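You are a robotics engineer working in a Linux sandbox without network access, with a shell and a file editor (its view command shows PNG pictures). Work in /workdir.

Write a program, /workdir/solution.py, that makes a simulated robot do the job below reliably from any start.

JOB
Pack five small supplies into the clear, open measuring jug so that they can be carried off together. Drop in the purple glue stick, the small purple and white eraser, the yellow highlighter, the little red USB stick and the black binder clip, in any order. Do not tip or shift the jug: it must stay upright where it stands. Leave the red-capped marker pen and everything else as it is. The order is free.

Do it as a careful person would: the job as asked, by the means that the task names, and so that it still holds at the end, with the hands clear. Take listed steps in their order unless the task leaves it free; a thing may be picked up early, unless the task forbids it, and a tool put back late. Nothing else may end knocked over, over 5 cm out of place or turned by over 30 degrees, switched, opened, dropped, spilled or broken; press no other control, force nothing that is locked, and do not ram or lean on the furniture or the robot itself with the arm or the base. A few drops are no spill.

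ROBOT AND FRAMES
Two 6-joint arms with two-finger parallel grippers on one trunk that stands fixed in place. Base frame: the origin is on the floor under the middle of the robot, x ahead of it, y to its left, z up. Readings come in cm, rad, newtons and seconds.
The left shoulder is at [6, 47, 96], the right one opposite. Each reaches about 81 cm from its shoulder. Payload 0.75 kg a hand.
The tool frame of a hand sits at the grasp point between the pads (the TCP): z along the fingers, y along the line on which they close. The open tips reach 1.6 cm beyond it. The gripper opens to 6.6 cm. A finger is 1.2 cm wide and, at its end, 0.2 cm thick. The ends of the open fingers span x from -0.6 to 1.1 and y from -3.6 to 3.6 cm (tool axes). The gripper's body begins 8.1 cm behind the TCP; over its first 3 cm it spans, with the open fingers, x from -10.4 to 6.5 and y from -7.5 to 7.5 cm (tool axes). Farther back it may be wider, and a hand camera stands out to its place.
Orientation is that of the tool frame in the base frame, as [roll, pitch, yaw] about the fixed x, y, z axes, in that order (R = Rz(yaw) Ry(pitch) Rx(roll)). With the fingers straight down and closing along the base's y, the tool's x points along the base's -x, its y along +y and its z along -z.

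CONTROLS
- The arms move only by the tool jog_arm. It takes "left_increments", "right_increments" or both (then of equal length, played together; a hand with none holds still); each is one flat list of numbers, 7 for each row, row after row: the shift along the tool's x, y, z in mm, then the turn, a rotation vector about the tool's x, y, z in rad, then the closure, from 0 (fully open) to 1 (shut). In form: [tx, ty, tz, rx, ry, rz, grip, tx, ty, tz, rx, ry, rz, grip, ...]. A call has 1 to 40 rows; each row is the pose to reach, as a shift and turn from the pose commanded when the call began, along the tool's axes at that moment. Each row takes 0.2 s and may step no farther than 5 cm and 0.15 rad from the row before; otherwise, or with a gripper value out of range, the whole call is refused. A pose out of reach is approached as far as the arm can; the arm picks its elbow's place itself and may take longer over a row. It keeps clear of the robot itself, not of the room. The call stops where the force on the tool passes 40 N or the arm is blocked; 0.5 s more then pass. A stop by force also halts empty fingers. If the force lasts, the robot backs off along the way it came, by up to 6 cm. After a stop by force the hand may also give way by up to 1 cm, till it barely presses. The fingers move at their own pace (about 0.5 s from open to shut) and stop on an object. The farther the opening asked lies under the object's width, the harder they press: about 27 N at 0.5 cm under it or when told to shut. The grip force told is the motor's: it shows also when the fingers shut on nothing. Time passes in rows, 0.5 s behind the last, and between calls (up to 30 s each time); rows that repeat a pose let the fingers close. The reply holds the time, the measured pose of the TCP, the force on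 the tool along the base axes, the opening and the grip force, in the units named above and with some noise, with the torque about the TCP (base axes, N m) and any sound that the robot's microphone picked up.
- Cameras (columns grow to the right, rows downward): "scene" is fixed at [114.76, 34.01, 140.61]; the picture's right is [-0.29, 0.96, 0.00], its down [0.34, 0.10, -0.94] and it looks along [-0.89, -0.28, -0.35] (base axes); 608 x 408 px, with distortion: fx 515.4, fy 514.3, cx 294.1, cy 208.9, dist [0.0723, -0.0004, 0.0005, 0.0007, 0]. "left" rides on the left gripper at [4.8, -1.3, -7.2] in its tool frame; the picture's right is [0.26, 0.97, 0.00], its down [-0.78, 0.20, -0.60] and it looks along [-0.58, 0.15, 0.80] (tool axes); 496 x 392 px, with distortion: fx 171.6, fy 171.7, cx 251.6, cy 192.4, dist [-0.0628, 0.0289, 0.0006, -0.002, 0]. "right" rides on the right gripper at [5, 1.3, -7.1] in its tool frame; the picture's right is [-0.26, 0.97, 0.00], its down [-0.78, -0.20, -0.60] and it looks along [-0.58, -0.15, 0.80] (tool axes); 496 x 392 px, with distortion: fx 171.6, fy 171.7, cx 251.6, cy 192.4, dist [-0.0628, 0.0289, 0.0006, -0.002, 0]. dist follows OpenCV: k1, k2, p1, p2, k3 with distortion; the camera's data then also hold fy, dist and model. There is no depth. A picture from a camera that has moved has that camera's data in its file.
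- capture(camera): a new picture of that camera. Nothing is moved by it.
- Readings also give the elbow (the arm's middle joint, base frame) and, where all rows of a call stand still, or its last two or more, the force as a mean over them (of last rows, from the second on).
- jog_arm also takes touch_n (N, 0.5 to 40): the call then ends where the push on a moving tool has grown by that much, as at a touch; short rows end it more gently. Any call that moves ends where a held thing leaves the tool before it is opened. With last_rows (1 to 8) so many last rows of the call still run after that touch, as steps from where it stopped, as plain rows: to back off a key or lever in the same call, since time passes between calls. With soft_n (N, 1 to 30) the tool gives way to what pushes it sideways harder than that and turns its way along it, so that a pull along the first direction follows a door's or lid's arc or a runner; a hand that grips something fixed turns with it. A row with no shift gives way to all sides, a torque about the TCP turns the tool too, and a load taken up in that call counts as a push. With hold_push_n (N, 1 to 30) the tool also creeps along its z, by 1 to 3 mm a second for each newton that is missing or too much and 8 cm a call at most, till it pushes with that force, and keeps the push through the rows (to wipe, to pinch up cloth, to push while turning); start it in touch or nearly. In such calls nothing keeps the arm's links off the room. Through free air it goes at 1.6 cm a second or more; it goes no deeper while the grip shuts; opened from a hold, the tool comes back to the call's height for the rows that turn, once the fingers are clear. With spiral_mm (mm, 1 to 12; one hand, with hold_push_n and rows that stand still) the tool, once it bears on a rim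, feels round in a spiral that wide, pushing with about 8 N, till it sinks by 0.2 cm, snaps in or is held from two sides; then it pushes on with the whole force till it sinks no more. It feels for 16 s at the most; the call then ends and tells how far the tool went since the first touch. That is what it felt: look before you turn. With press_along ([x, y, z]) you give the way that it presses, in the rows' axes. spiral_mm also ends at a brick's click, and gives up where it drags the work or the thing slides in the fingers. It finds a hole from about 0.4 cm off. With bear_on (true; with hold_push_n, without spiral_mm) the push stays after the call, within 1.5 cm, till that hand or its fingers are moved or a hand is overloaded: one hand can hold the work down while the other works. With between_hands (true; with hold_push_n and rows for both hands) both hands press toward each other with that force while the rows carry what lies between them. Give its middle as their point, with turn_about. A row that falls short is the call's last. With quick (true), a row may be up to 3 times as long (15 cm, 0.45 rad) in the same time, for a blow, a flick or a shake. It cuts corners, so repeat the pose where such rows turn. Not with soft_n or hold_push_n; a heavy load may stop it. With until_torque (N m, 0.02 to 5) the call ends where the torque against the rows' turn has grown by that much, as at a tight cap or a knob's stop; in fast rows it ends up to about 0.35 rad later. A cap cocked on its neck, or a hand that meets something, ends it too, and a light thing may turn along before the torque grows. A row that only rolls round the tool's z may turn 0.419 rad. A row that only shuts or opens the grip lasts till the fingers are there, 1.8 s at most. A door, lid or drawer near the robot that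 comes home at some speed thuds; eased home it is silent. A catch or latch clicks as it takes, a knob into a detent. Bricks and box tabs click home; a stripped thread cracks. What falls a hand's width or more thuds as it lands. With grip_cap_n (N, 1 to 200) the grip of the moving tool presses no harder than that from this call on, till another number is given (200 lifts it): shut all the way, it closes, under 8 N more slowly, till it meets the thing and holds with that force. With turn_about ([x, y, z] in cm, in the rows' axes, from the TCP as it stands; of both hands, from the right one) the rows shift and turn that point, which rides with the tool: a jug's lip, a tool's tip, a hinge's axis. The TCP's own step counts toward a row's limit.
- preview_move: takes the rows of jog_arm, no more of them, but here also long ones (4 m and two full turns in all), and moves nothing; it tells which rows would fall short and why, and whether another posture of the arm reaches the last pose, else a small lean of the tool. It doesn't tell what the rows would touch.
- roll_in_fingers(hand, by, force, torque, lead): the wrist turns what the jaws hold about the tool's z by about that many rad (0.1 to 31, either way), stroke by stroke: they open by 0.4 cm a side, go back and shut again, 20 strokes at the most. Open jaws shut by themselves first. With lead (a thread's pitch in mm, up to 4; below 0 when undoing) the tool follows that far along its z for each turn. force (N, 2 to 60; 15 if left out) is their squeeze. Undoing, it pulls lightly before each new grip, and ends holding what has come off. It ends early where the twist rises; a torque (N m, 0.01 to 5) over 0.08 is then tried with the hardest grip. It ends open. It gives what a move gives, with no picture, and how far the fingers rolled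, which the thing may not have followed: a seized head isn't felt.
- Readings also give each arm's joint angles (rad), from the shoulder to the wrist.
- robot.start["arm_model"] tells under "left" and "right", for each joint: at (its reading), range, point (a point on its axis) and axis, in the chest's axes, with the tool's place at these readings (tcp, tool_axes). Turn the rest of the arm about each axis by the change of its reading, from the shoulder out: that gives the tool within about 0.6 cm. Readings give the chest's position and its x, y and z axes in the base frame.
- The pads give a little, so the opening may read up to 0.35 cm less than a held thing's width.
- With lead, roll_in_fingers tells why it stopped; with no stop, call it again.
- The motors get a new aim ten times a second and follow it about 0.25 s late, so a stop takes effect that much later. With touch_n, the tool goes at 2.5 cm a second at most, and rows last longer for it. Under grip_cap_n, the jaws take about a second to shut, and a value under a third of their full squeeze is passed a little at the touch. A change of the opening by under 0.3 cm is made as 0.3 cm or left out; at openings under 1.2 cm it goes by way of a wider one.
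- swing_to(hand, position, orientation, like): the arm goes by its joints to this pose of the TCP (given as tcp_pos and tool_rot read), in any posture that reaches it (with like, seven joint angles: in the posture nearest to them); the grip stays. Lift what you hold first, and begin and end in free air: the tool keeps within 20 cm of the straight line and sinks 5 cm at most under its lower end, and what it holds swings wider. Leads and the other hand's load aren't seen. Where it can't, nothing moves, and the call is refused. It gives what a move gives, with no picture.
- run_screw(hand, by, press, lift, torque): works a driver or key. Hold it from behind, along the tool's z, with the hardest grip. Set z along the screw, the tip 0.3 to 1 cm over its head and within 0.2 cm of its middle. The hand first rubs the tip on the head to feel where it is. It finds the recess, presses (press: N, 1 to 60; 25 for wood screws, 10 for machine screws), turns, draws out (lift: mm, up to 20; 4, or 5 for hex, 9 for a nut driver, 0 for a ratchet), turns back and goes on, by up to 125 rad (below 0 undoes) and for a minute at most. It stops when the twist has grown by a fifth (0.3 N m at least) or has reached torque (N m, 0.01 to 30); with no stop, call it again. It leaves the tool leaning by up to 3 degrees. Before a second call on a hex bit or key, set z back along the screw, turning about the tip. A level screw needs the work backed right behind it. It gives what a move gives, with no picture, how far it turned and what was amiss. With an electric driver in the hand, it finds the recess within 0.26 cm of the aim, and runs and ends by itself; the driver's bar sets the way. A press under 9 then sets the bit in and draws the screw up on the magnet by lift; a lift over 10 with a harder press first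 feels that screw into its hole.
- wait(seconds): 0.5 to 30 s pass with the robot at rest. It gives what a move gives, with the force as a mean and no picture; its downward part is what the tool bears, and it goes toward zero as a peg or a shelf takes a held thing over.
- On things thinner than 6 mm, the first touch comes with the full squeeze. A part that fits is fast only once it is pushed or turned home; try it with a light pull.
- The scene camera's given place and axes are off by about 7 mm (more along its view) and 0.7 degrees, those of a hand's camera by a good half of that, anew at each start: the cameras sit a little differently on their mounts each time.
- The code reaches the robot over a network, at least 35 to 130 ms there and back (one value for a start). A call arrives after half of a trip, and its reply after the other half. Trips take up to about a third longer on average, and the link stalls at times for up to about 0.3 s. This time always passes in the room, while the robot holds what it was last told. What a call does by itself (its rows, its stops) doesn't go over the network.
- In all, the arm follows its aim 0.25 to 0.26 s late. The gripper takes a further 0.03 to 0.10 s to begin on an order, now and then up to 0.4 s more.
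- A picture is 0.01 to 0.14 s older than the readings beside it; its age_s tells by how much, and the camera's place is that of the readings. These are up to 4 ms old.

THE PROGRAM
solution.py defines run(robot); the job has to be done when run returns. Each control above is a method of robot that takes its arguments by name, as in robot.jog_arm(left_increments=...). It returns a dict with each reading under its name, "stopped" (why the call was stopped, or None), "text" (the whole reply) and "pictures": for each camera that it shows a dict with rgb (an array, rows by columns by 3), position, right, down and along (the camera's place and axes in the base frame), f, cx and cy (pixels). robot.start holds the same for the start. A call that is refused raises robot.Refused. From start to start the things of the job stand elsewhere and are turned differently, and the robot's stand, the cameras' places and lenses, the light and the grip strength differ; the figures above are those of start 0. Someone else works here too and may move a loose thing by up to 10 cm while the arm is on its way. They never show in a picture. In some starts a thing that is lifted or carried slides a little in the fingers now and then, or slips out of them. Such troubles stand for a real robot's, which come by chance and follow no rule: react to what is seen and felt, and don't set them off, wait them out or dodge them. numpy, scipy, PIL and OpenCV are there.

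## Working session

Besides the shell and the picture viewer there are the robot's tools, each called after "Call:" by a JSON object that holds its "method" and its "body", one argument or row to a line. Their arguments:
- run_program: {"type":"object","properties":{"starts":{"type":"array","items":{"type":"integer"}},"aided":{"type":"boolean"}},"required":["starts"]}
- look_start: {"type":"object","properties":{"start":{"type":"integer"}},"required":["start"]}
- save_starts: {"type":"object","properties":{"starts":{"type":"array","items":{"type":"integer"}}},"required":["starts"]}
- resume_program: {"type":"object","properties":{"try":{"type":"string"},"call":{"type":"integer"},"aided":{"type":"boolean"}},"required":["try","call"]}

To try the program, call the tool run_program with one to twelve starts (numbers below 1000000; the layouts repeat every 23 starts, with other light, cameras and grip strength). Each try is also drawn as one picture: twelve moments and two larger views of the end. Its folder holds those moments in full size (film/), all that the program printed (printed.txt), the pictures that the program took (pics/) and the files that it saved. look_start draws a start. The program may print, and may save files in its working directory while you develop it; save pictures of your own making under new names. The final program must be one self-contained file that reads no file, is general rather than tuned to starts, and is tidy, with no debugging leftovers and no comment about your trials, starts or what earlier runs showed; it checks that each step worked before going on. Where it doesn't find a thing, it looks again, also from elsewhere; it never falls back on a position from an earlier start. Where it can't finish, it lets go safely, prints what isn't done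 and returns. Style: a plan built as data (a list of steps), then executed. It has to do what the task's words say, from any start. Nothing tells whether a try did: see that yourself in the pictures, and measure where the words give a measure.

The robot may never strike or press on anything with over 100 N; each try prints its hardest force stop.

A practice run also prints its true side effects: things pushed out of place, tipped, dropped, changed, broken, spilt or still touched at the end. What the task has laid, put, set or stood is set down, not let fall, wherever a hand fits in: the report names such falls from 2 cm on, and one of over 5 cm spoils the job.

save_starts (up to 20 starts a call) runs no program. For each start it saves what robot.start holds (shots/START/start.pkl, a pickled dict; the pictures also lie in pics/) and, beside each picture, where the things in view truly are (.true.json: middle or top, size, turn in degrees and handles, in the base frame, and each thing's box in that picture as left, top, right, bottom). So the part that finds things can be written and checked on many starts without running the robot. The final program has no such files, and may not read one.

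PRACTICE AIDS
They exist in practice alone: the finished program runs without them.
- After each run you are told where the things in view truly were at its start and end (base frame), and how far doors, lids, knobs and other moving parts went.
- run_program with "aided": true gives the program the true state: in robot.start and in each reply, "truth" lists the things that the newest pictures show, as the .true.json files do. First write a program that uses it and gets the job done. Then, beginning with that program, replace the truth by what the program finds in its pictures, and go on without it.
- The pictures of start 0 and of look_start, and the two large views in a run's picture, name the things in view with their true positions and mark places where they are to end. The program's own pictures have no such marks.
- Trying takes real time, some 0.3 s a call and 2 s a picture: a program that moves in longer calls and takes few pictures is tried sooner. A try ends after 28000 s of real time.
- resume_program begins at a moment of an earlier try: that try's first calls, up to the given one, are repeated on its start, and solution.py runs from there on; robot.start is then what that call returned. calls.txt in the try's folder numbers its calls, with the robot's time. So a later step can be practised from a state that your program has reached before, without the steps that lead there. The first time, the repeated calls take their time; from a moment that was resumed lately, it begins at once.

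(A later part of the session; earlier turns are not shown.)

```bash
cd /workdir/dev; ls; wc -l src/*.py; grep -n "LOOKOUTS" -A6 src/d_job.py | head -80
```

```text
aims.py
base.py
bench.py
build.py
calls.py
closing.py
drops.py
ed.py
ends.py
fill.py
fill2.py
fing.py
jug2.py
jugerr.py
jugev.py
jugs.py
jugv.py
kin.py
kin2.py
kin3.py
lag.py
lib.py
look.py
manh.py
marker.py
mc.py
mount.py
mounts.pkl
moves.py
off.py
pics.py
prints.py
qual.py
recorder.py
replay.py
rot2.py
rot3.py
rots.pkl
sc.sh
score.py
sheet.py
slide.py
slip.py
slip2.py
src
t1.py
t10.py
t11.py
t12.py
t13.py
t14.py
t15.py
t16.py
t17.py
t2.py
t3.py
t4.py
t5.py
t6.py
t7.py
t8.py
t9.py
t9b.py
touch.py
  474 src/a_base.py
   28 src/b1_bench.py
   80 src/b2_jug.py
  279 src/b3_things.py
  212 src/c_plan.py
  363 src/d_job.py
 1436 total
4:LOOKOUTS = [(31, 38, 112, 0.0, 0.05), (33, 20, 112, -0.45, 0.1), (41, 30, 113, -1.57, 0.0), (40, 15, 112, -1.2, 0.2)]
5-LOOKOUT_CHANGES = [(0, 0, 0, 0, 0), (-4, -6, 1, 0.25, 0.1), (-2, 7, -2, -0.25, 0.1)]
6-REST = (28, 42, 114, 0.0, 0.0)
7-FAIR_SIGHT, GOOD_SIGHT, CLEAR_SIGHT = 0.17, 0.27, 0.35
8-# The upward force (N) that is more than the friction of a sinking arm.
9-TOUCH = 10.0
10-
--
91:        for lookout in LOOKOUTS:
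92-            self.travel(arm, arm.station(*(lookout + change)))
93-            snapshots.append(arm.snapshot())
94-        self.survey += arm.calibrate(snapshots)
95-
96-    def locate_bench(self):
97-        bench = self.world.bench = find_bench(self.survey)
```

```bash
cd /workdir/dev; cat src/d_job.py
```

```text
# ---------------------------------------------------------------- the steps of the job

# Where the left hand first looks around from: x, y, z, yaw and lean. The right hand mirrors it.
LOOKOUTS = [(31, 38, 112, 0.0, 0.05), (33, 20, 112, -0.45, 0.1), (41, 30, 113, -1.57, 0.0), (40, 15, 112, -1.2, 0.2)]
LOOKOUT_CHANGES = [(0, 0, 0, 0, 0), (-4, -6, 1, 0.25, 0.1), (-2, 7, -2, -0.25, 0.1)]
REST = (28, 42, 114, 0.0, 0.0)
FAIR_SIGHT, GOOD_SIGHT, CLEAR_SIGHT = 0.17, 0.27, 0.35
# The upward force (N) that is more than the friction of a sinking arm.
TOUCH = 10.0


class Job:
    """The steps of the job. Each raises Setback unless it finds that it has worked."""

    def __init__(self, robot):
        self.arms = {side: Arm(robot, side) for side in SIDES}
        self.world = World()
        self.arm = None
        self.target = None
        self.tries = Counter()
        self.grasp = None
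        self.failed_grasps = []
        self.last_seen = {}
        self.survey = []
        self.jug_views = {side: [] for side in SIDES}
        self.jug_places = {}
        self.lookout_changes = {side: itertools.cycle(LOOKOUT_CHANGES) for side in SIDES}
        self.sweep_shifts = itertools.cycle([0.0, 7.0, -7.0])
        self.surveyed = False
        self.inspected = []

    # Moving and looking.

    def travel(self, arm, goal, tolerance=1.5):
        """Take the arm to the goal, once the other one is out of the way."""
        if self.arm is not arm:
            self.rest()
            self.arm, self.world.jug = arm, self.jug_places.get(arm.side, self.world.jug)
        if self.world.jug is None:
            arm.move(arm.within_reach(paced([arm.pose, goal], 2.0)), tolerance=3.0)
        else:
            arm.move(plan_route(self.world, arm, goal), tolerance=tolerance)

    def retreat(self):
        arm = self.arm
        if self.world.room(arm.pose, arm.shape) < TRAVEL_ROOM or arm.pose[2] < TABLE_Z + 12:
            arm.move(plan_retreat(self.world, arm), step=1.5, tolerance=1.0)
        self.world.caution = CAUTIONS[0]

    def rest(self):
        if self.arm:
            self.travel(self.arm, self.arm.station(*REST), tolerance=3.0)
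            self.arm = None

    def notice(self, views, least_quality=GOOD_SIGHT, packed_too=False):
        """Take note of the things that show well enough on the table. Returns all that may be showing."""
        world = self.world
        forms = [form for form in FORMS if packed_too or form.name not in world.packed]
        seen = [one for view in views for one in sightings(view, forms, world.bench, world.jug)]
        found = identify(seen, world.things, world.packed)
        for name, (thing, quality) in found.items():
            needed = CLEAR_SIGHT if name in world.things or name in world.packed else least_quality
            if quality > (FAIR_SIGHT if in_place(thing, world.things) else needed):
                world.things[name] = thing
        world.packed = [name for name in world.packed if name not in world.things]
        return found

    def forget(self, name):
        if name in self.world.things:
            self.last_seen[name] = self.world.things.pop(name).xy

    def sweep(self, near=None):
        """Views of the whole work strip, one by one, from other places each time and starting near a place."""
        shift = next(self.sweep_shifts)
        places = combinations((-36, -20, -6, 6, 20, 36), (7, 20))[:, ::-1] + [self.world.bench[0], shift]
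        if near is not None:
            places = [near] + sorted(places, key=lambda xy: (xy[1] * near[1] < 0, np.linalg.norm(xy - near)))
        for xy in places:
            arm = self.arms["left" if xy[1] > 0 else "right"]
            for pose in viewpoints(self.world, arm, xy, 0.0, 0.0)[:1]:
                self.travel(arm, pose, tolerance=3.0)
                if arm.opening < OPEN_WIDTH:
                    arm.set_opening(OPEN_WIDTH)
                yield arm.look()

    # Getting to know the bench.

    def look_around(self, side):
        arm, change = self.arms[side], np.array(next(self.lookout_changes[side]))
        snapshots = [arm.snapshot()]
        for lookout in LOOKOUTS:
            self.travel(arm, arm.station(*(lookout + change)))
            snapshots.append(arm.snapshot())
        self.survey += arm.calibrate(snapshots)

    def locate_bench(self):
        bench = self.world.bench = find_bench(self.survey)
        if bench is None:
            raise Setback("the edges of the bench are not to be seen")
        place, evidence = find_jug(self.survey, bench, np.array([bench[0] + 13.5, 0]), (10.5, 25))
        if np.sum(evidence > 0.35) < 2:
            raise Setback("the jug is not to be seen")
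        self.world.jug = place
        self.world.handles = find_handle(self.survey, place)

    def locate_jug(self, side, beyond=4.0):
        """Measure the jug's place with the camera of a hand that is to reach into it. Returns the view."""
        arm, world, views = self.arms[side], self.world, []
        poses = viewpoints(world, arm, world.jug, 0.42, beyond)[:1] + viewpoints(world, arm, world.jug, 0.3, -5)[1:]
        for pose in poses:
            self.travel(arm, pose)
            views.append(arm.look())
            _, there = find_jug(views, world.bench, world.jug, (1.5, 1.5))
            other, elsewhere = find_jug(views, world.bench, np.array([world.bench[0] + 13.5, world.jug[1]]), (10.5, 12))
            log("jug", _, there, other, elsewhere)
            if len(views) > 1 and elsewhere.mean() > max(0.5, there.mean() + 0.25):
                world.jug, self.jug_views, self.jug_places = other, {side: [] for side in SIDES}, {}
            elif there[-1] < max(0.25, elsewhere[-1] - 0.15):
                continue
            self.jug_views[side].append(views[-1])
            world.jug, _ = find_jug(self.jug_views[side][-6:], world.bench, world.jug, (2.0, 2.0))
            self.jug_places[side] = world.jug
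            log("  fused", world.jug)
            return views[-1]
        raise Setback("the jug is not to be seen")

    def locate_things(self):
        views = self.survey + self.jug_views["left"] + self.jug_views["right"]
        self.world.handles = find_handle(views, self.world.jug)
        self.notice(views)
        self.surveyed = True
        log("bench", self.world.bench, "handles", np.degrees(self.world.handles), list(self.world.things))

    # Packing one thing.

    def find(self, name):
        things, views = self.world.things, []
        for view in self.sweep(self.last_seen.get(name)) if name not in things else ():
            views.append(view)
            self.notice(views[-2:])
            if name in things:
                return
        self.notice(views, FAIR_SIGHT)
        if name not in things:
            raise Setback(f"the {name} is not to be seen on the table")

    def aim(self, name, from_close):
        """Look at the thing from where the hand is, and bring the grasp into line with it."""
        _, before, pose, opening = self.grasp
        view = self.arm.look()
        now, quality = self.notice([view]).get(name, (None, 0.0))
        if quality <= FAIR_SIGHT:
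            if from_close and shows_at(view, before, self.world.bench):
                return
            raise Setback(f"the {name} does not show well where it was")
        if apart(now, before) > (0.9 if from_close else 2.0):
            raise Setback(f"the {name} is not where it was")
        turned = 0.0 if now.form.shape == "upright" else wrap(now.yaw - before.yaw, np.pi)
        log("  aim", now.xy, now.xy - before.xy, np.degrees(wrap(now.yaw - before.yaw)))
        if now.form != before.form or abs(turned) > 0.3:
            raise Setback(f"the {name} lies otherwise than it did")
        rotation = turn(turned * UP)
        position = on_table(now.xy) + rotation @ (pose[:3] - on_table(before.xy))
        self.grasp = self.grasp._replace(thing=now, pose=np.append(position, rotation @ pose[3:] + turned * UP))
        path = approach(self.grasp, np.linspace(0, HOVER, 9))
        if self.world.room(path, gripper_points(opening), ("table", name)).min() < 0:
            raise Setback(f"the hand has no room at the {name}")

    def choose_grasp(self, name):
        """Each time that a thing proves hard to get at, the hand may go nearer to the obstacles."""
        self.target = name
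        self.tries[name] += 1
        for caution in CAUTIONS[:self.tries[name]]:
            self.world.caution = caution
            self.grasp = plan_grasp(self.world, self.arms.values(), self.world.things[name], self.failed_grasps)
            if self.grasp:
                log(name, self.grasp.arm.side, self.grasp.pose[:3], np.degrees(self.grasp.pose[3:]), self.grasp.opening, tuple(caution))
                return
        raise Setback(f"no hand can get at the {name}")

    def hover(self, name):
        self.travel(self.grasp.arm, approach(self.grasp, [HOVER])[0], tolerance=0.8)
        self.arm.set_opening(self.grasp.opening)
        self.aim(name, from_close=False)

    def close_in(self, name):
        self.arm.move(approach(self.grasp, np.linspace(HOVER - 1, 5.5, 6)), step=1.5, tolerance=0.5)
        self.aim(name, from_close=True)

    def go_down(self):
        """Go the last bit of the way to the grasp; beside a thing that lies, until the tips barely touch the table."""
        arm, thing, pose, _ = self.grasp
        if thing.form.shape == "upright":
            arm.move(approach(self.grasp, [4.5]), step=1.0, tolerance=0.3)
            arm.move(approach(self.grasp, [3, 1.5, 0]), step=0.7, tolerance=0.3)
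            return
        arm.move(approach(self.grasp, [4, 2.6]), step=0.8, tolerance=0.25)
        touching = shifted(pose, -0.9 * TOUCH / arm.stiffness * UP)
        for _ in range(3):
            arm.follow([drawn_back(pose, min(arm.pose[2] - pose[2], 0.3)), touching], step=0.4)
            log("  touch", arm.pose[2] - pose[2], arm.reading[arm.side + "_ft_force"], bool(arm.reading["stopped"]))
            if arm.reading["stopped"] or arm.push > TOUCH or arm.pose[2] < pose[2] + 0.1:
                break
        arm.follow(shifted(arm.pose, max(arm.push, 0) / arm.stiffness * UP))
        if arm.pose[2] > pose[2] + 0.9:
            raise Setback("the fingers met something above the table")

    def grip(self, name):
        arm = self.arm
        self.go_down()
        arm.set_opening(0.0)
        log("  grip", arm.pose[:3] - self.grasp.pose[:3], np.degrees(arm.pose[3:] - self.grasp.pose[3:]), arm.width, arm.push)
        if not any(abs(arm.width + 0.1 - form.width) < 0.55 for form in FORMS if form.name == name):
            raise Setback(f"the fingers did not get the {name}")
        arm.load = load_of(self.grasp.thing, arm.pose)
        self.forget(name)

    def check_hold(self, name):
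        if not self.arm.holding:
            raise Setback(f"the {name} has slipped from the fingers")

    def lift(self, name):
        self.retreat()
        self.check_hold(name)

    def carry(self, name):
        self.locate_jug(self.arm.side)
        self.check_hold(name)

    def drop(self, name):
        arm = self.arm
        pose, _ = plan_drop(self.world, arm, arm.load, arm.width)
        if pose is None:
            raise Setback(f"the {name} does not go into the jug as it is held")
        rise = TABLE_Z + JUG_HEIGHT + 3.5 - carried(pose, arm.shape)[:, 2].min()
        path = arm.within_reach(np.linspace(shifted(pose, rise * UP), pose, 8))
        self.travel(arm, path[0], tolerance=0.6)
        arm.move(path[1:3], step=1.0, tolerance=0.4)
        arm.move(path[3:], step=1.0, tolerance=0.5)
        log("  drop", pose[:3], np.degrees(pose[3:]), arm.pose[:3] - pose[:3], arm.width, "mid", carried(arm.pose, arm.load).mean(axis=0) - on_table(self.world.jug))
        self.check_hold(name)
        arm.set_opening(arm.width + 1.4)
        arm.load, self.grasp = NO_LOAD, None
        self.world.packed.append(name)
        arm.move(path[-2::-1], step=1.0, tolerance=1.0)

    def confirm(self, name):
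        """The thing must show in the jug or, if it is hidden in there, nowhere on the table."""
        views = [self.locate_jug(self.arm.side)]
        if not shows_in_jug(views[0], name, self.world.bench, self.world.jug):
            views.extend(self.sweep())
        self.notice(views, packed_too=True)
        if name not in self.world.packed:
            raise Setback(f"the {name} has landed beside the jug")

    def inspect(self):
        """Look the table over; what shows there does not count as packed."""
        self.notice(list(self.sweep()), packed_too=True)
        self.inspected = list(self.world.packed)

    # After a setback.

    def note_loss(self):
        """If the load has slipped out, note where: it fell into the jug, or is to be looked for."""
        arm = self.arm
        if arm and len(arm.load) and not arm.holding:
            place = carried(arm.pose, arm.load).mean(axis=0)[:2]
            self.last_seen[self.target], arm.load = place, NO_LOAD
            if np.linalg.norm(place - self.world.jug) < jug_radius(JUG_HEIGHT) + 2:
                self.world.packed.append(self.target)

    def put_back(self):
        """Set a thing that is still held down where it was taken."""
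        arm, grasp = self.arm, self.grasp
        if arm and len(arm.load):
            if np.linalg.norm((arm.pose - grasp.pose)[:3]) > 4:
                self.retreat()
                self.travel(arm, approach(grasp, [HOVER])[0], tolerance=0.8)
                arm.move(approach(grasp, np.linspace(HOVER - 1, 5.5, 6)), step=1.5)
            self.go_down()
            arm.load = NO_LOAD

    def put_down(self):
        """Lower a thing that is still held straight down, as far as there is room."""
        arm = self.arm
        if arm and len(arm.load):
            path = shifted(np.tile(arm.pose, (80, 1)), -0.5 * np.arange(80)[:, None] * UP)
            arm.follow(path[np.argmin(self.world.room(path, arm.shape) > 0)], step=0.8)
            arm.load = NO_LOAD

    def back_off(self):
        """Open the fingers, get the hand into free air, and trust no more where the thing was."""
        arm, grasp = self.arm, self.grasp
        if grasp:
            self.failed_grasps.append(grasp)
            grasp.arm.set_opening(grasp.opening)
            self.grasp = None
        self.forget(self.target)
        if arm and self.surveyed:
            self.retreat()


# ---------------------------------------------------------------- the plan

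SUPPLIES = ["highlighter", "glue stick", "eraser", "USB stick", "binder clip"]
ROUNDS = 3
ATTEMPTS = 4

Step = namedtuple("Step", "action arguments", defaults=[()])
# Steps that belong together, and the test that tells whether they have done their work.
Stage = namedtuple("Stage", "steps done")

SURVEY = [
    *(Step(Job.look_around, (side,)) for side in SIDES),
    Step(Job.locate_bench),
    *(Step(Job.locate_jug, (side, beyond)) for side in SIDES for beyond in (-8, 2)),
    Step(Job.locate_things),
]
PACKING = [Job.find, Job.choose_grasp, Job.hover, Job.close_in, Job.grip, Job.lift, Job.carry, Job.drop, Job.confirm]
RECOVERIES = [[Step(Job.note_loss), Step(unload), Step(Job.back_off)]
              for unload in (Job.put_back, Job.put_back, Job.put_down, Job.put_down)]
PARKINGS = [[Step(Job.rest)], [Step(Job.back_off), Step(Job.rest)]]


def packing_stage(name):
    return Stage([Step(action, (name,)) for action in PACKING], lambda job: name in job.world.packed)


def build_plan():
    """Survey the bench, then pack and inspect in rounds, of which the later ones take up what is left."""
    survey = Stage(SURVEY, lambda job: job.surveyed)
    inspection = Stage([Step(Job.inspect)], lambda job: job.inspected == job.world.packed)
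    return [survey, *[*map(packing_stage, SUPPLIES), inspection] * ROUNDS]


def run(robot):
    job = Job(robot)

    def execute(steps):
        for step in steps:
            try:
                step.action(job, *step.arguments)
            except (Setback, robot.Refused, ValueError) as setback:
                print(f"{step.action.__name__}: {setback}")
                return False
        return True

    def work_on(stage):
        """Try a stage until it is done, recovering in between. Returns whether the job can go on."""
        for _ in range(ATTEMPTS):
            if stage.done(job) or execute(stage.steps):
                break
            if not any(execute(recovery) for recovery in RECOVERIES):
                return False
        return job.surveyed

    for stage in build_plan():
        if not work_on(stage):
            break
    if not any(execute(parking) for parking in PARKINGS):
        print("Not done: one hand is not back at its resting place.")
    missing = [name for name in SUPPLIES if name not in job.world.packed]
    print("Not done: still to pack: " + ", ".join(missing) if missing else "All five supplies are in the jug.")
```

```bash
cd /workdir/dev; cat src/a_base.py
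```

```text
"""Pack five small supplies into the measuring jug.

Lengths are in cm and angles in rad, in the base frame. A tool pose is the vector
[x, y, z, lean about x, lean about y, yaw]; with its last three at zero the fingers
point straight down and close along y.
"""
import itertools
from collections import Counter, namedtuple

import cv2
import numpy as np
from scipy.ndimage import map_coordinates
from scipy.optimize import least_squares, minimize
from scipy.spatial.transform import Rotation

UP = np.array([0.0, 0.0, 1.0])
FINGERS_DOWN = np.diag([-1.0, 1.0, -1.0])
TABLE_Z = 85.0
BENCH_DEPTH = 38.0
COMPASS = np.array([[np.cos(angle), np.sin(angle)] for angle in np.radians(np.arange(0, 360, 15))])

# Reach that is left unused: along a nearly straight arm the joints' friction reads as a large force.
ELBOW_SPARE = 4.2
SIDES = ("left", "right")
NO_LOAD = np.zeros((0, 3))
OPEN_WIDTH = 6.6
TIP = np.array([0.25, 0.0, 1.6])
# Cross sections of a finger: z, x from, x to, then y from and y to beyond half the opening.
FINGER_SECTIONS = np.array([
    [1.6, -0.25, 0.75, 0.0, 0.15],
    [-3.4, -2.05, 2.2, 0.45, 2.2],
    [-4.5, -2.45, 3.1, 0.55, 2.6],
    [-5.7, -2.8, 3.3, 0.6, 2.9],
    [-6.6, -2.8, 0.0, 0.6, 2.9],
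])
# Opposite corners of the gripper's rail, its camera, its housing and the wrist.
GRIPPER_BODY = [
    ((-2.4, -7.5, -11.3), (2.4, 7.5, -8.1)),
    ((4.0, -3.0, -11.0), (6.7, 3.0, -7.0)),
    ((-12.5, -2.3, -16.0), (-6.0, 2.3, -10.8)),
    ((-3.2, -3.2, -24.0), (3.2, 3.2, -11.3)),
]
# The outline of a finger as its hand's camera sees it: x, y beyond half the opening, z.
FINGER_OUTLINE = np.array([[1.35, 1.55, -1.5], [0.75, 0.08, 1.6], [-0.25, 0.0, 1.6], [-2.41, 0.6, -4.5]])


# ---------------------------------------------------------------- geometry

def unit(v):
    return v / np.maximum(np.linalg.norm(v, axis=-1, keepdims=True), 1e-9)


def dot(a, b):
    return np.sum(a * b, axis=-1)


def wrap(angle, period=2 * np.pi):
    return (angle + period / 2) % period - period / 2


def turn(rotation_vector):
    return Rotation.from_rotvec(rotation_vector).as_matrix()


def heading(angle):
    return np.stack([np.cos(angle), np.sin(angle), np.zeros_like(angle)], axis=-1)


def on_table(xy, height=0.0):
    return np.array([xy[0], xy[1], TABLE_Z + height])


def combinations(*axes):
    return np.array(list(itertools.product(*axes)), dtype=float)


def box_edges(low, high, spacing=1.2):
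    """Points along the twelve edges of a box."""
    axes = [np.linspace(a, b, int(np.ceil((b - a) / spacing)) + 1) for a, b in zip(low, high)]
    points = combinations(*axes)
    return points[(np.isclose(points, low) | np.isclose(points, high)).sum(axis=1) >= 2]


def orientation(pose):
    """The rotation matrix of a pose, or of each of many."""
    return turn(pose[..., 3:] * [1, 1, 0]) @ turn(pose[..., 3:] * UP) @ FINGERS_DOWN


def as_pose(position, rotation):
    fingers = rotation[..., 2]
    lean = unit(np.cross(fingers, UP)) * np.arccos(np.clip(-fingers[..., 2:], -1, 1))
    level = turn(-lean) @ rotation @ FINGERS_DOWN
    yaw = np.arctan2(level[..., 1, :1], level[..., 0, :1])
    return np.concatenate([position, lean[..., :2], yaw], axis=-1)


def shifted(pose, shift):
    moved = np.array(pose, dtype=float)
    moved[..., :3] += shift
    return moved


def carried(poses, points):
    """Where points of the tool frame are at each pose."""
    return poses[..., None, :3] + points @ np.swapaxes(orientation(poses), -1, -2)


def leaning(position, yaw, lean):
    """The pose whose fingers close level and lean away from the camera's side."""
    yaw, lean = np.asarray(yaw, dtype=float), np.asarray(lean, dtype=float)
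    return np.concatenate([position, np.cross(heading(yaw), UP) * lean[..., None] + yaw[..., None] * UP], axis=-1)


def drawn_back(poses, distance):
    return shifted(poses, -np.asarray(distance)[..., None] * orientation(poses)[..., 2])


def paced(poses, step, angle_step=0.1):
    """Evenly spaced poses along the line through the given ones, without the first."""
    change = np.diff(poses, axis=0)
    steps = np.maximum(np.linalg.norm(change[:, :3], axis=1) / step, np.linalg.norm(change[:, 3:], axis=1) / angle_step)
    passed = np.append(0, np.cumsum(steps + 1e-6))
    stations = np.linspace(0, passed[-1], int(np.ceil(passed[-1])) + 1)[1:]
    return np.column_stack([np.interp(stations, passed, column) for column in np.transpose(poses)])


# ---------------------------------------------------------------- pictures

def sample(image, pixels, outside=0.0):
    return map_coordinates(image, [pixels[..., 1], pixels[..., 0]], order=1, cval=outside, output=float)


def fill_hull(mask, pixels, value=1):
    corners = np.clip(np.round(pixels), -5000, 5000).astype(np.int32)
    cv2.fillConvexPoly(mask, cv2.convexHull(corners), value)
    return mask


def grown(mask, pixels):
    kernel = cv2.getStructuringElement(cv2.MORPH_ELLIPSE, (2 * pixels + 1,) * 2)
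    return cv2.dilate(mask.astype(np.uint8), kernel) > 0


class View:
    """A picture without lens distortion, with the place of its camera."""

    def __init__(self, picture, camera):
        self.camera = camera
        self.focal = np.array([picture["f"], picture.get("fy", picture["f"])])
        self.centre = np.array([picture["cx"], picture["cy"]])
        matrix = np.array([[self.focal[0], 0, self.centre[0]], [0, self.focal[1], self.centre[1]], [0, 0, 1]])
        rgb = np.ascontiguousarray(picture["rgb"], dtype=np.uint8)
        rows, columns = rgb.shape[:2]
        distortion = np.array(picture.get("dist", np.zeros(5)), dtype=float)
        x, y = cv2.initUndistortRectifyMap(matrix, distortion, None, matrix, (columns, rows), cv2.CV_32FC1)
        self.rgb = cv2.remap(rgb, x, y, cv2.INTER_CUBIC, borderMode=cv2.BORDER_REPLICATE)
        self.grey = cv2.cvtColor(self.rgb, cv2.COLOR_RGB2GRAY)
        self.free = np.zeros((rows, columns), np.uint8)
        self.free[1:-1, 1:-1] = ((x > 0) & (x < columns - 1) & (y > 0) & (y < rows - 1))[1:-1, 1:-1]
        self.position = np.array(picture["position"], dtype=float)
        axes = np.array([picture["right"], picture["down"], picture["along"]], dtype=float)
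        self.rotation = Rotation.from_matrix(axes.T).as_matrix()

    def pixels_of(self, local):
        return local[..., :2] / np.maximum(local[..., 2:], 0.2) * self.focal + self.centre

    def project(self, points):
        return self.pixels_of((points - self.position) @ self.rotation)

    def local_rays(self, pixels):
        flat = (pixels - self.centre) / self.focal
        return unit(np.concatenate([flat, np.ones_like(flat[..., :1])], axis=-1))

    def on_level(self, pixels, height=0.0):
        """Where the pixels' rays meet the level that lies this high over the table."""
        rays = self.local_rays(pixels) @ self.rotation.T
        return self.position + rays * (TABLE_Z + height - self.position[2]) / np.minimum(rays[..., 2:], -1e-3)

    def sees(self, points):
        return sample(self.free, self.project(points)) > 0.99

    def outline(self, points):
        return fill_hull(np.zeros_like(self.free), self.project(points)) > 0

    def straight_edges(self):
        """The two ends of each straight edge, in pixels."""
        detector = cv2.createLineSegmentDetector(cv2.LSD_REFINE_STD, 0.9, 0.7, 1.5)
        found = detector.detect((255 * (self.grey / 255.0) ** 0.7).astype(np.uint8))[0]
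        ends = np.zeros((0, 2, 2)) if found is None else found.reshape(-1, 2, 2).astype(float)
        keep = np.linalg.norm(ends[:, 1] - ends[:, 0], axis=1) > 14
        for share in (0.15, 0.5, 0.85):
            keep &= sample(self.free, share * ends[:, 0] + (1 - share) * ends[:, 1]) > 0.99
        return ends[keep]

    def edge_planes(self):
        """For each straight edge, the normal of its plane through the camera, and its length."""
        ends = self.straight_edges()
        rays = self.local_rays(ends)
        return unit(np.cross(rays[:, 0], rays[:, 1])), np.linalg.norm(ends[:, 1] - ends[:, 0], axis=1)


def square_up(normals, lengths, axes, spread, guesses):
    """The small turns about each edge's axes that best make the edges run along x, y or z."""
    noise = np.hypot(0.003, 0.35 / lengths)
    effect = np.cross(axes, normals[:, None])

    def agreement(angles):
        miss = np.abs(normals + np.einsum("k,nkj->nj", angles, effect)).min(axis=1)
        return np.sqrt(lengths) @ np.exp(-0.5 * miss ** 2 / (noise ** 2 + 0.015 ** 2))

    angles = np.array(max(guesses, key=agreement))
    for sweep in range(12):
        turned = normals
        for k in reversed(range(len(angles))):
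            turned = Rotation.from_rotvec(axes[:, k] * angles[k]).apply(turned)
        nearest = np.eye(3)[np.abs(turned).argmin(axis=1)]
        miss = dot(turned, nearest)
        slope = dot(axes, np.cross(turned, nearest)[:, None])
        weight = 1 / (noise * (1 + (miss / np.hypot(2 * noise, 0.03 * 0.6 ** sweep)) ** 2)) ** 2
        stiffness = (slope.T * weight) @ slope + np.diag(4 / spread ** 2)
        angles = angles - np.linalg.solve(stiffness, slope.T @ (weight * miss) + 4 * angles / spread ** 2)
    return angles


# ---------------------------------------------------------------- arms

def gripper_points(opening):
    """Points along the edges of the fingers and of the gripper's body, in the tool frame."""
    levels = np.arange(TIP[2], FINGER_SECTIONS[-1, 0], -0.8)
    sections = [np.interp(-levels, -FINGER_SECTIONS[:, 0], column) for column in FINGER_SECTIONS.T]
    finger = np.vstack([combinations((x0, x1), (y0, y1), [z]) for z, x0, x1, y0, y1 in zip(*sections)])
    finger[:, 1] += opening / 2
    return np.vstack([finger, finger * [1, -1, 1], *(box_edges(low, high, 1.6) for low, high in GRIPPER_BODY)])


def find_mount(snapshots):
    """The place and axes of a hand's camera in the tool frame, by the outline of the open fingers."""
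    lens = snapshots[0][0]
    given = np.mean([(view.position - at) @ rotation for view, at, rotation, _ in snapshots], axis=0)
    axes = Rotation.from_matrix([rotation.T @ view.rotation for view, _, rotation, _ in snapshots])
    axes = axes.mean().as_matrix()
    blend = np.mean([view.grey for view, _, _, _ in snapshots], axis=0)
    points, normals = [], []
    for side in (-1, 1):
        corners = (FINGER_OUTLINE + [0, OPEN_WIDTH / 2, 0]) * [1, side, 1]
        for a, b, count in zip(corners, corners[1:], (10, 4, 12)):
            along = side * unit(lens.pixels_of((b - given) @ axes) - lens.pixels_of((a - given) @ axes))
            points.extend(np.linspace(a, b, count + 2)[1:-1])
            normals.extend([[-along[1], along[0]]] * count)
    points, normals = np.array(points), np.array(normals)

    def contrast(places, image, gap):
        pixels = lens.pixels_of((points - places[..., None, :]) @ axes)
        outer, inner = sample(image, pixels + gap * normals), sample(image, pixels - gap * normals)
        return np.mean((outer - inner) / np.sqrt(outer + inner + 10), axis=-1)

    steps = np.arange(-1.8, 1.81, 0.15)
    places = given + combinations(steps, steps, steps)
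    rough = places[contrast(places, cv2.GaussianBlur(blend, (0, 0), 1.5), 3).argmax()]
    sharp = cv2.GaussianBlur(blend, (0, 0), 0.8)
    simplex = np.vstack([rough, rough + 0.1 * np.eye(3)])
    best = minimize(lambda place: -contrast(place, sharp, 1), rough, method="Nelder-Mead",
                    options={"initial_simplex": simplex, "xatol": 0.005})
    return best.x, axes


class Setback(Exception):
    """A step did not work out."""


class Arm:
    """One arm with its gripper and camera. Poses are the true ones, not the motors' readings."""

    # How far off the base, shoulder, forearm, wrist bend, wrist roll and camera mount may read.
    OFFSET_SPREAD = np.radians([1.0, 1.0, 3.5, 2.5, 3.0, 0.4, 0.4])

    def __init__(self, robot, side):
        self.robot, self.side, self.reading = robot, side, robot.start
        model = robot.start["arm_model"][side]
        points = np.array(model["point"], dtype=float)
        shoulder, elbow, wrist = points[1], points[3], points[5]
        self.shoulder = np.array(robot.start["chest position"]) + shoulder @ np.array(robot.start["chest axes"])
        self.upper_arm = np.linalg.norm(elbow - shoulder)
        self.forearm = np.linalg.norm(wrist - elbow)
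        self.hand = np.linalg.norm(model["tcp"] - wrist)
        self.outward = np.sign(self.shoulder[1])
        self.offsets = np.zeros(len(self.OFFSET_SPREAD))
        self.opening = OPEN_WIDTH
        self.load = NO_LOAD
        self.mount = None
        self.edges = []

    def read(self):
        rotation = Rotation.from_euler("xyz", self.reading[self.side + "_tool_rot"]).as_matrix()
        return np.array(self.reading[self.side + "_tcp_pos"], dtype=float), rotation

    @property
    def width(self):
        return self.reading[self.side + "_grip_width"]

    @property
    def holding(self):
        return self.width > 0.5

    @property
    def push(self):
        return self.reading[self.side + "_ft_force"][2]

    @property
    def pose(self):
        position, rotation = self.read()
        shift, correction = self.misreading(position, rotation)
        pose = as_pose(position + shift, correction @ rotation)
        return self.unwound(pose, self.reading[self.side + "_joint angles"][-1])

    @property
    def stiffness(self):
        """How much harder (N) the fingers press for each cm that they are told to go down; more near the shoulder."""
        return np.interp(np.linalg.norm(self.pose[:2] - self.shoulder[:2]), [20, 46], [52, 18])

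    @property
    def shape(self):
        return np.vstack([gripper_points(self.opening), self.load])

    def bearing(self, point):
        return np.arctan2(point[..., 1] - self.shoulder[1], point[..., 0] - self.shoulder[0])

    def unwound(self, pose, wrist_roll=0.0):
        """The same pose, with the yaw by which the wrist gets there."""
        middle = self.bearing(pose) + self.outward * wrist_roll
        return np.concatenate([pose[..., :5], (middle + wrap(pose[..., 5] - middle))[..., None]], axis=-1)

    def skeleton(self, position, rotation):
        """The elbow, the wrist and the axes that the offsets turn about."""
        wrist = position - self.hand * rotation[..., 2]
        reach = np.linalg.norm(wrist - self.shoulder, axis=-1, keepdims=True)
        ahead = (wrist - self.shoulder) / reach
        across = unit(np.cross(UP, ahead))
        along = (reach ** 2 + self.upper_arm ** 2 - self.forearm ** 2) / (2 * reach)
        rise = np.sqrt(np.maximum(self.upper_arm ** 2 - along ** 2, 0))
        elbow = self.shoulder + along * ahead + rise * np.cross(ahead, across)
        forearm = unit(wrist - elbow)
        x, y, z = np.moveaxis(rotation, -1, 0)
        axes = [np.broadcast_to(UP, z.shape), across, forearm, unit(np.cross(forearm, z)), z, x, y]
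        return elbow, wrist, np.stack(axes, axis=-2)

    def misreading(self, position, rotation, joints=5):
        """The shift and the turn from the pose that is read to the true one."""
        axes = self.skeleton(position, rotation)[2]
        total = np.eye(3)
        for k in range(joints):
            total = total @ turn(axes[..., k, :] * self.offsets[k])
        return np.cross(self.offsets[2:4] @ axes[..., 2:4, :], self.hand * (rotation[..., 2] + UP)), total

    def as_read(self, poses):
        position, wanted = poses[..., :3], orientation(poses)
        rotation = wanted
        for _ in range(2):
            shift, correction = self.misreading(position, rotation)
            position, rotation = poses[..., :3] - shift, np.swapaxes(correction, -1, -2) @ wanted
        return position, rotation

    def slack(self, poses):
        """What is left to the arm's limits (cm, or steps of 0.1 rad): in stretch, and in all."""
        _, wrist, axes = self.skeleton(*self.as_read(poses))
        _, across, forearm, bend_axis, z, _, y = np.moveaxis(axes, -2, 0)
        reach = self.upper_arm + self.forearm - ELBOW_SPARE - np.linalg.norm(wrist - self.shoulder, axis=-1)
        bend = np.arccos(np.clip(dot(forearm, z), -1, 1))
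        twist = np.arccos(np.clip(dot(across, bend_axis), -1, 1))
        yaw = poses[..., 5] - self.bearing(poses)
        roll = yaw + wrap(np.arctan2(dot(np.cross(y, bend_axis), z), dot(y, bend_axis)) - yaw)
        stretch = np.minimum(reach, 10 * (2.13 - bend))
        return stretch, np.min([stretch, 10 * (bend - 0.4), 10 * (1.4 - twist), 10 * (2.95 - np.abs(roll))], axis=0)

    def within_reach(self, poses, distance=0.0):
        """The poses drawn back by distance, the fingers leant away from the shoulder as far as the arm needs it."""
        poses = np.array(poses, dtype=float)
        away = np.cross(heading(self.bearing(poses)), UP)
        for _ in range(30):
            short = np.maximum(-self.slack(drawn_back(poses, distance))[0], 0)
            if short.max() < 0.05:
                break
            poses[..., 3:] += away * np.minimum(short / (self.hand + distance), 0.1)[..., None]
        return drawn_back(poses, distance)

    def station(self, x, y, z, yaw, lean):
        """A pose that is given for the left hand, mirrored if this is the right one."""
        return self.within_reach(leaning([x, self.outward * y, z], self.outward * yaw, lean))

    def jog(self, increments):
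        rows = np.column_stack([increments, np.full(len(increments), 1 - self.opening / OPEN_WIDTH)])
        self.reading = self.robot.jog_arm(**{self.side + "_increments": rows.ravel().tolist()})
        return self.reading["stopped"]

    def follow(self, poses, step=2.5):
        """Move through the poses, by step each row. Returns why the move was stopped, if it was."""
        while len(poses):
            poses = paced(np.vstack([self.pose, poses]), step)
            position, rotation = self.read()
            positions, rotations = self.as_read(poses[:20])
            turns = Rotation.from_matrix(rotation.T @ rotations).as_rotvec()
            if self.jog(np.hstack([10 * (positions - position) @ rotation, turns])):
                return self.reading["stopped"]
            poses = poses[20:]
            if len(poses) and len(paced([self.pose, poses[0]], 2.5)) > 3:
                return f"the {self.side} hand falls behind its way"
        return None

    def move(self, poses, step=2.5, tolerance=0.8):
        """Move through the poses, and make up for what the soft joints lack of the last one."""
        goal = np.atleast_2d(poses)[-1]
        for _ in range(4):
            if self.follow(poses, step):
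                raise Setback(self.reading["stopped"])
            if np.linalg.norm((self.pose - goal) * [1, 1, 0.6, 5, 5, 3]) < tolerance:
                return
            poses = goal
        if np.linalg.norm((self.pose - goal)[:3]) > tolerance + 1.0:
            raise Setback(f"the {self.side} hand does not get where it should")

    def set_opening(self, opening):
        """A stop by force halts the fingers too, so they are then told once more."""
        self.opening = float(np.clip(opening, 0, OPEN_WIDTH))
        if self.jog(np.zeros((3, 6))):
            self.jog(np.zeros((3, 6)))

    def snapshot(self):
        """A picture of this hand's camera, with the hand's readings."""
        picture = self.robot.capture(camera=self.side)["pictures"][self.side]
        return View(picture, self.side), *self.read(), self.width

    def calibrate(self, snapshots):
        """Learn the camera's place from the open fingers and the offsets from the room's edges."""
        self.mount = find_mount(snapshots)
        for snapshot in snapshots:
            self.note_edges(*snapshot)
        steps = np.radians(np.arange(-9, 9.1, 1.5))
        self.fit_offsets(combinations([0], [0], steps, steps[1:-1], steps, [0], [0]))
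        return [self.place_camera(*snapshot[:3]) for snapshot in snapshots]

    def look(self):
        snapshot = self.snapshot()
        self.note_edges(*snapshot)
        self.fit_offsets([self.offsets])
        return self.place_camera(*snapshot[:3])

    def note_edges(self, view, position, rotation, width):
        """Blank out the gripper and its load, and keep the straight edges of the rest."""
        place, axes = self.mount
        view.free[int(0.86 * len(view.free)):] = 0
        for side, k in itertools.product((-1, 1), range(len(FINGER_SECTIONS) - 1)):
            corners = [[x, side * (width / 2 + y), z + 0.1] for z, x0, x1, y0, y1 in FINGER_SECTIONS[k:k + 2]
                       for x in (x0 - 0.12, x1 + 0.12) for y in (y0 - 0.12, y1 + 0.12)]
            fill_hull(view.free, view.pixels_of((corners - place) @ axes), 0)
        if len(self.load):
            fill_hull(view.free, view.pixels_of((self.load - place) @ axes), 0)
        if position[2] > TABLE_Z + 15:
            normals, lengths = view.edge_planes()
            joint_axes = np.tile(self.skeleton(position, rotation)[2], (len(lengths), 1, 1))
            self.edges.append((normals @ (rotation @ axes).T, lengths, joint_axes))

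    def fit_offsets(self, guesses):
        normals, lengths, axes = (np.concatenate(column) for column in zip(*self.edges))
        if len(lengths) > 20:
            self.offsets = square_up(normals, lengths, axes, self.OFFSET_SPREAD, guesses)

    def place_camera(self, view, position, rotation):
        place, axes = self.mount
        shift, correction = self.misreading(position, rotation)
        view.position = position + shift + correction @ rotation @ place
        view.rotation = self.misreading(position, rotation, len(self.offsets))[1] @ rotation @ axes
        return view
```

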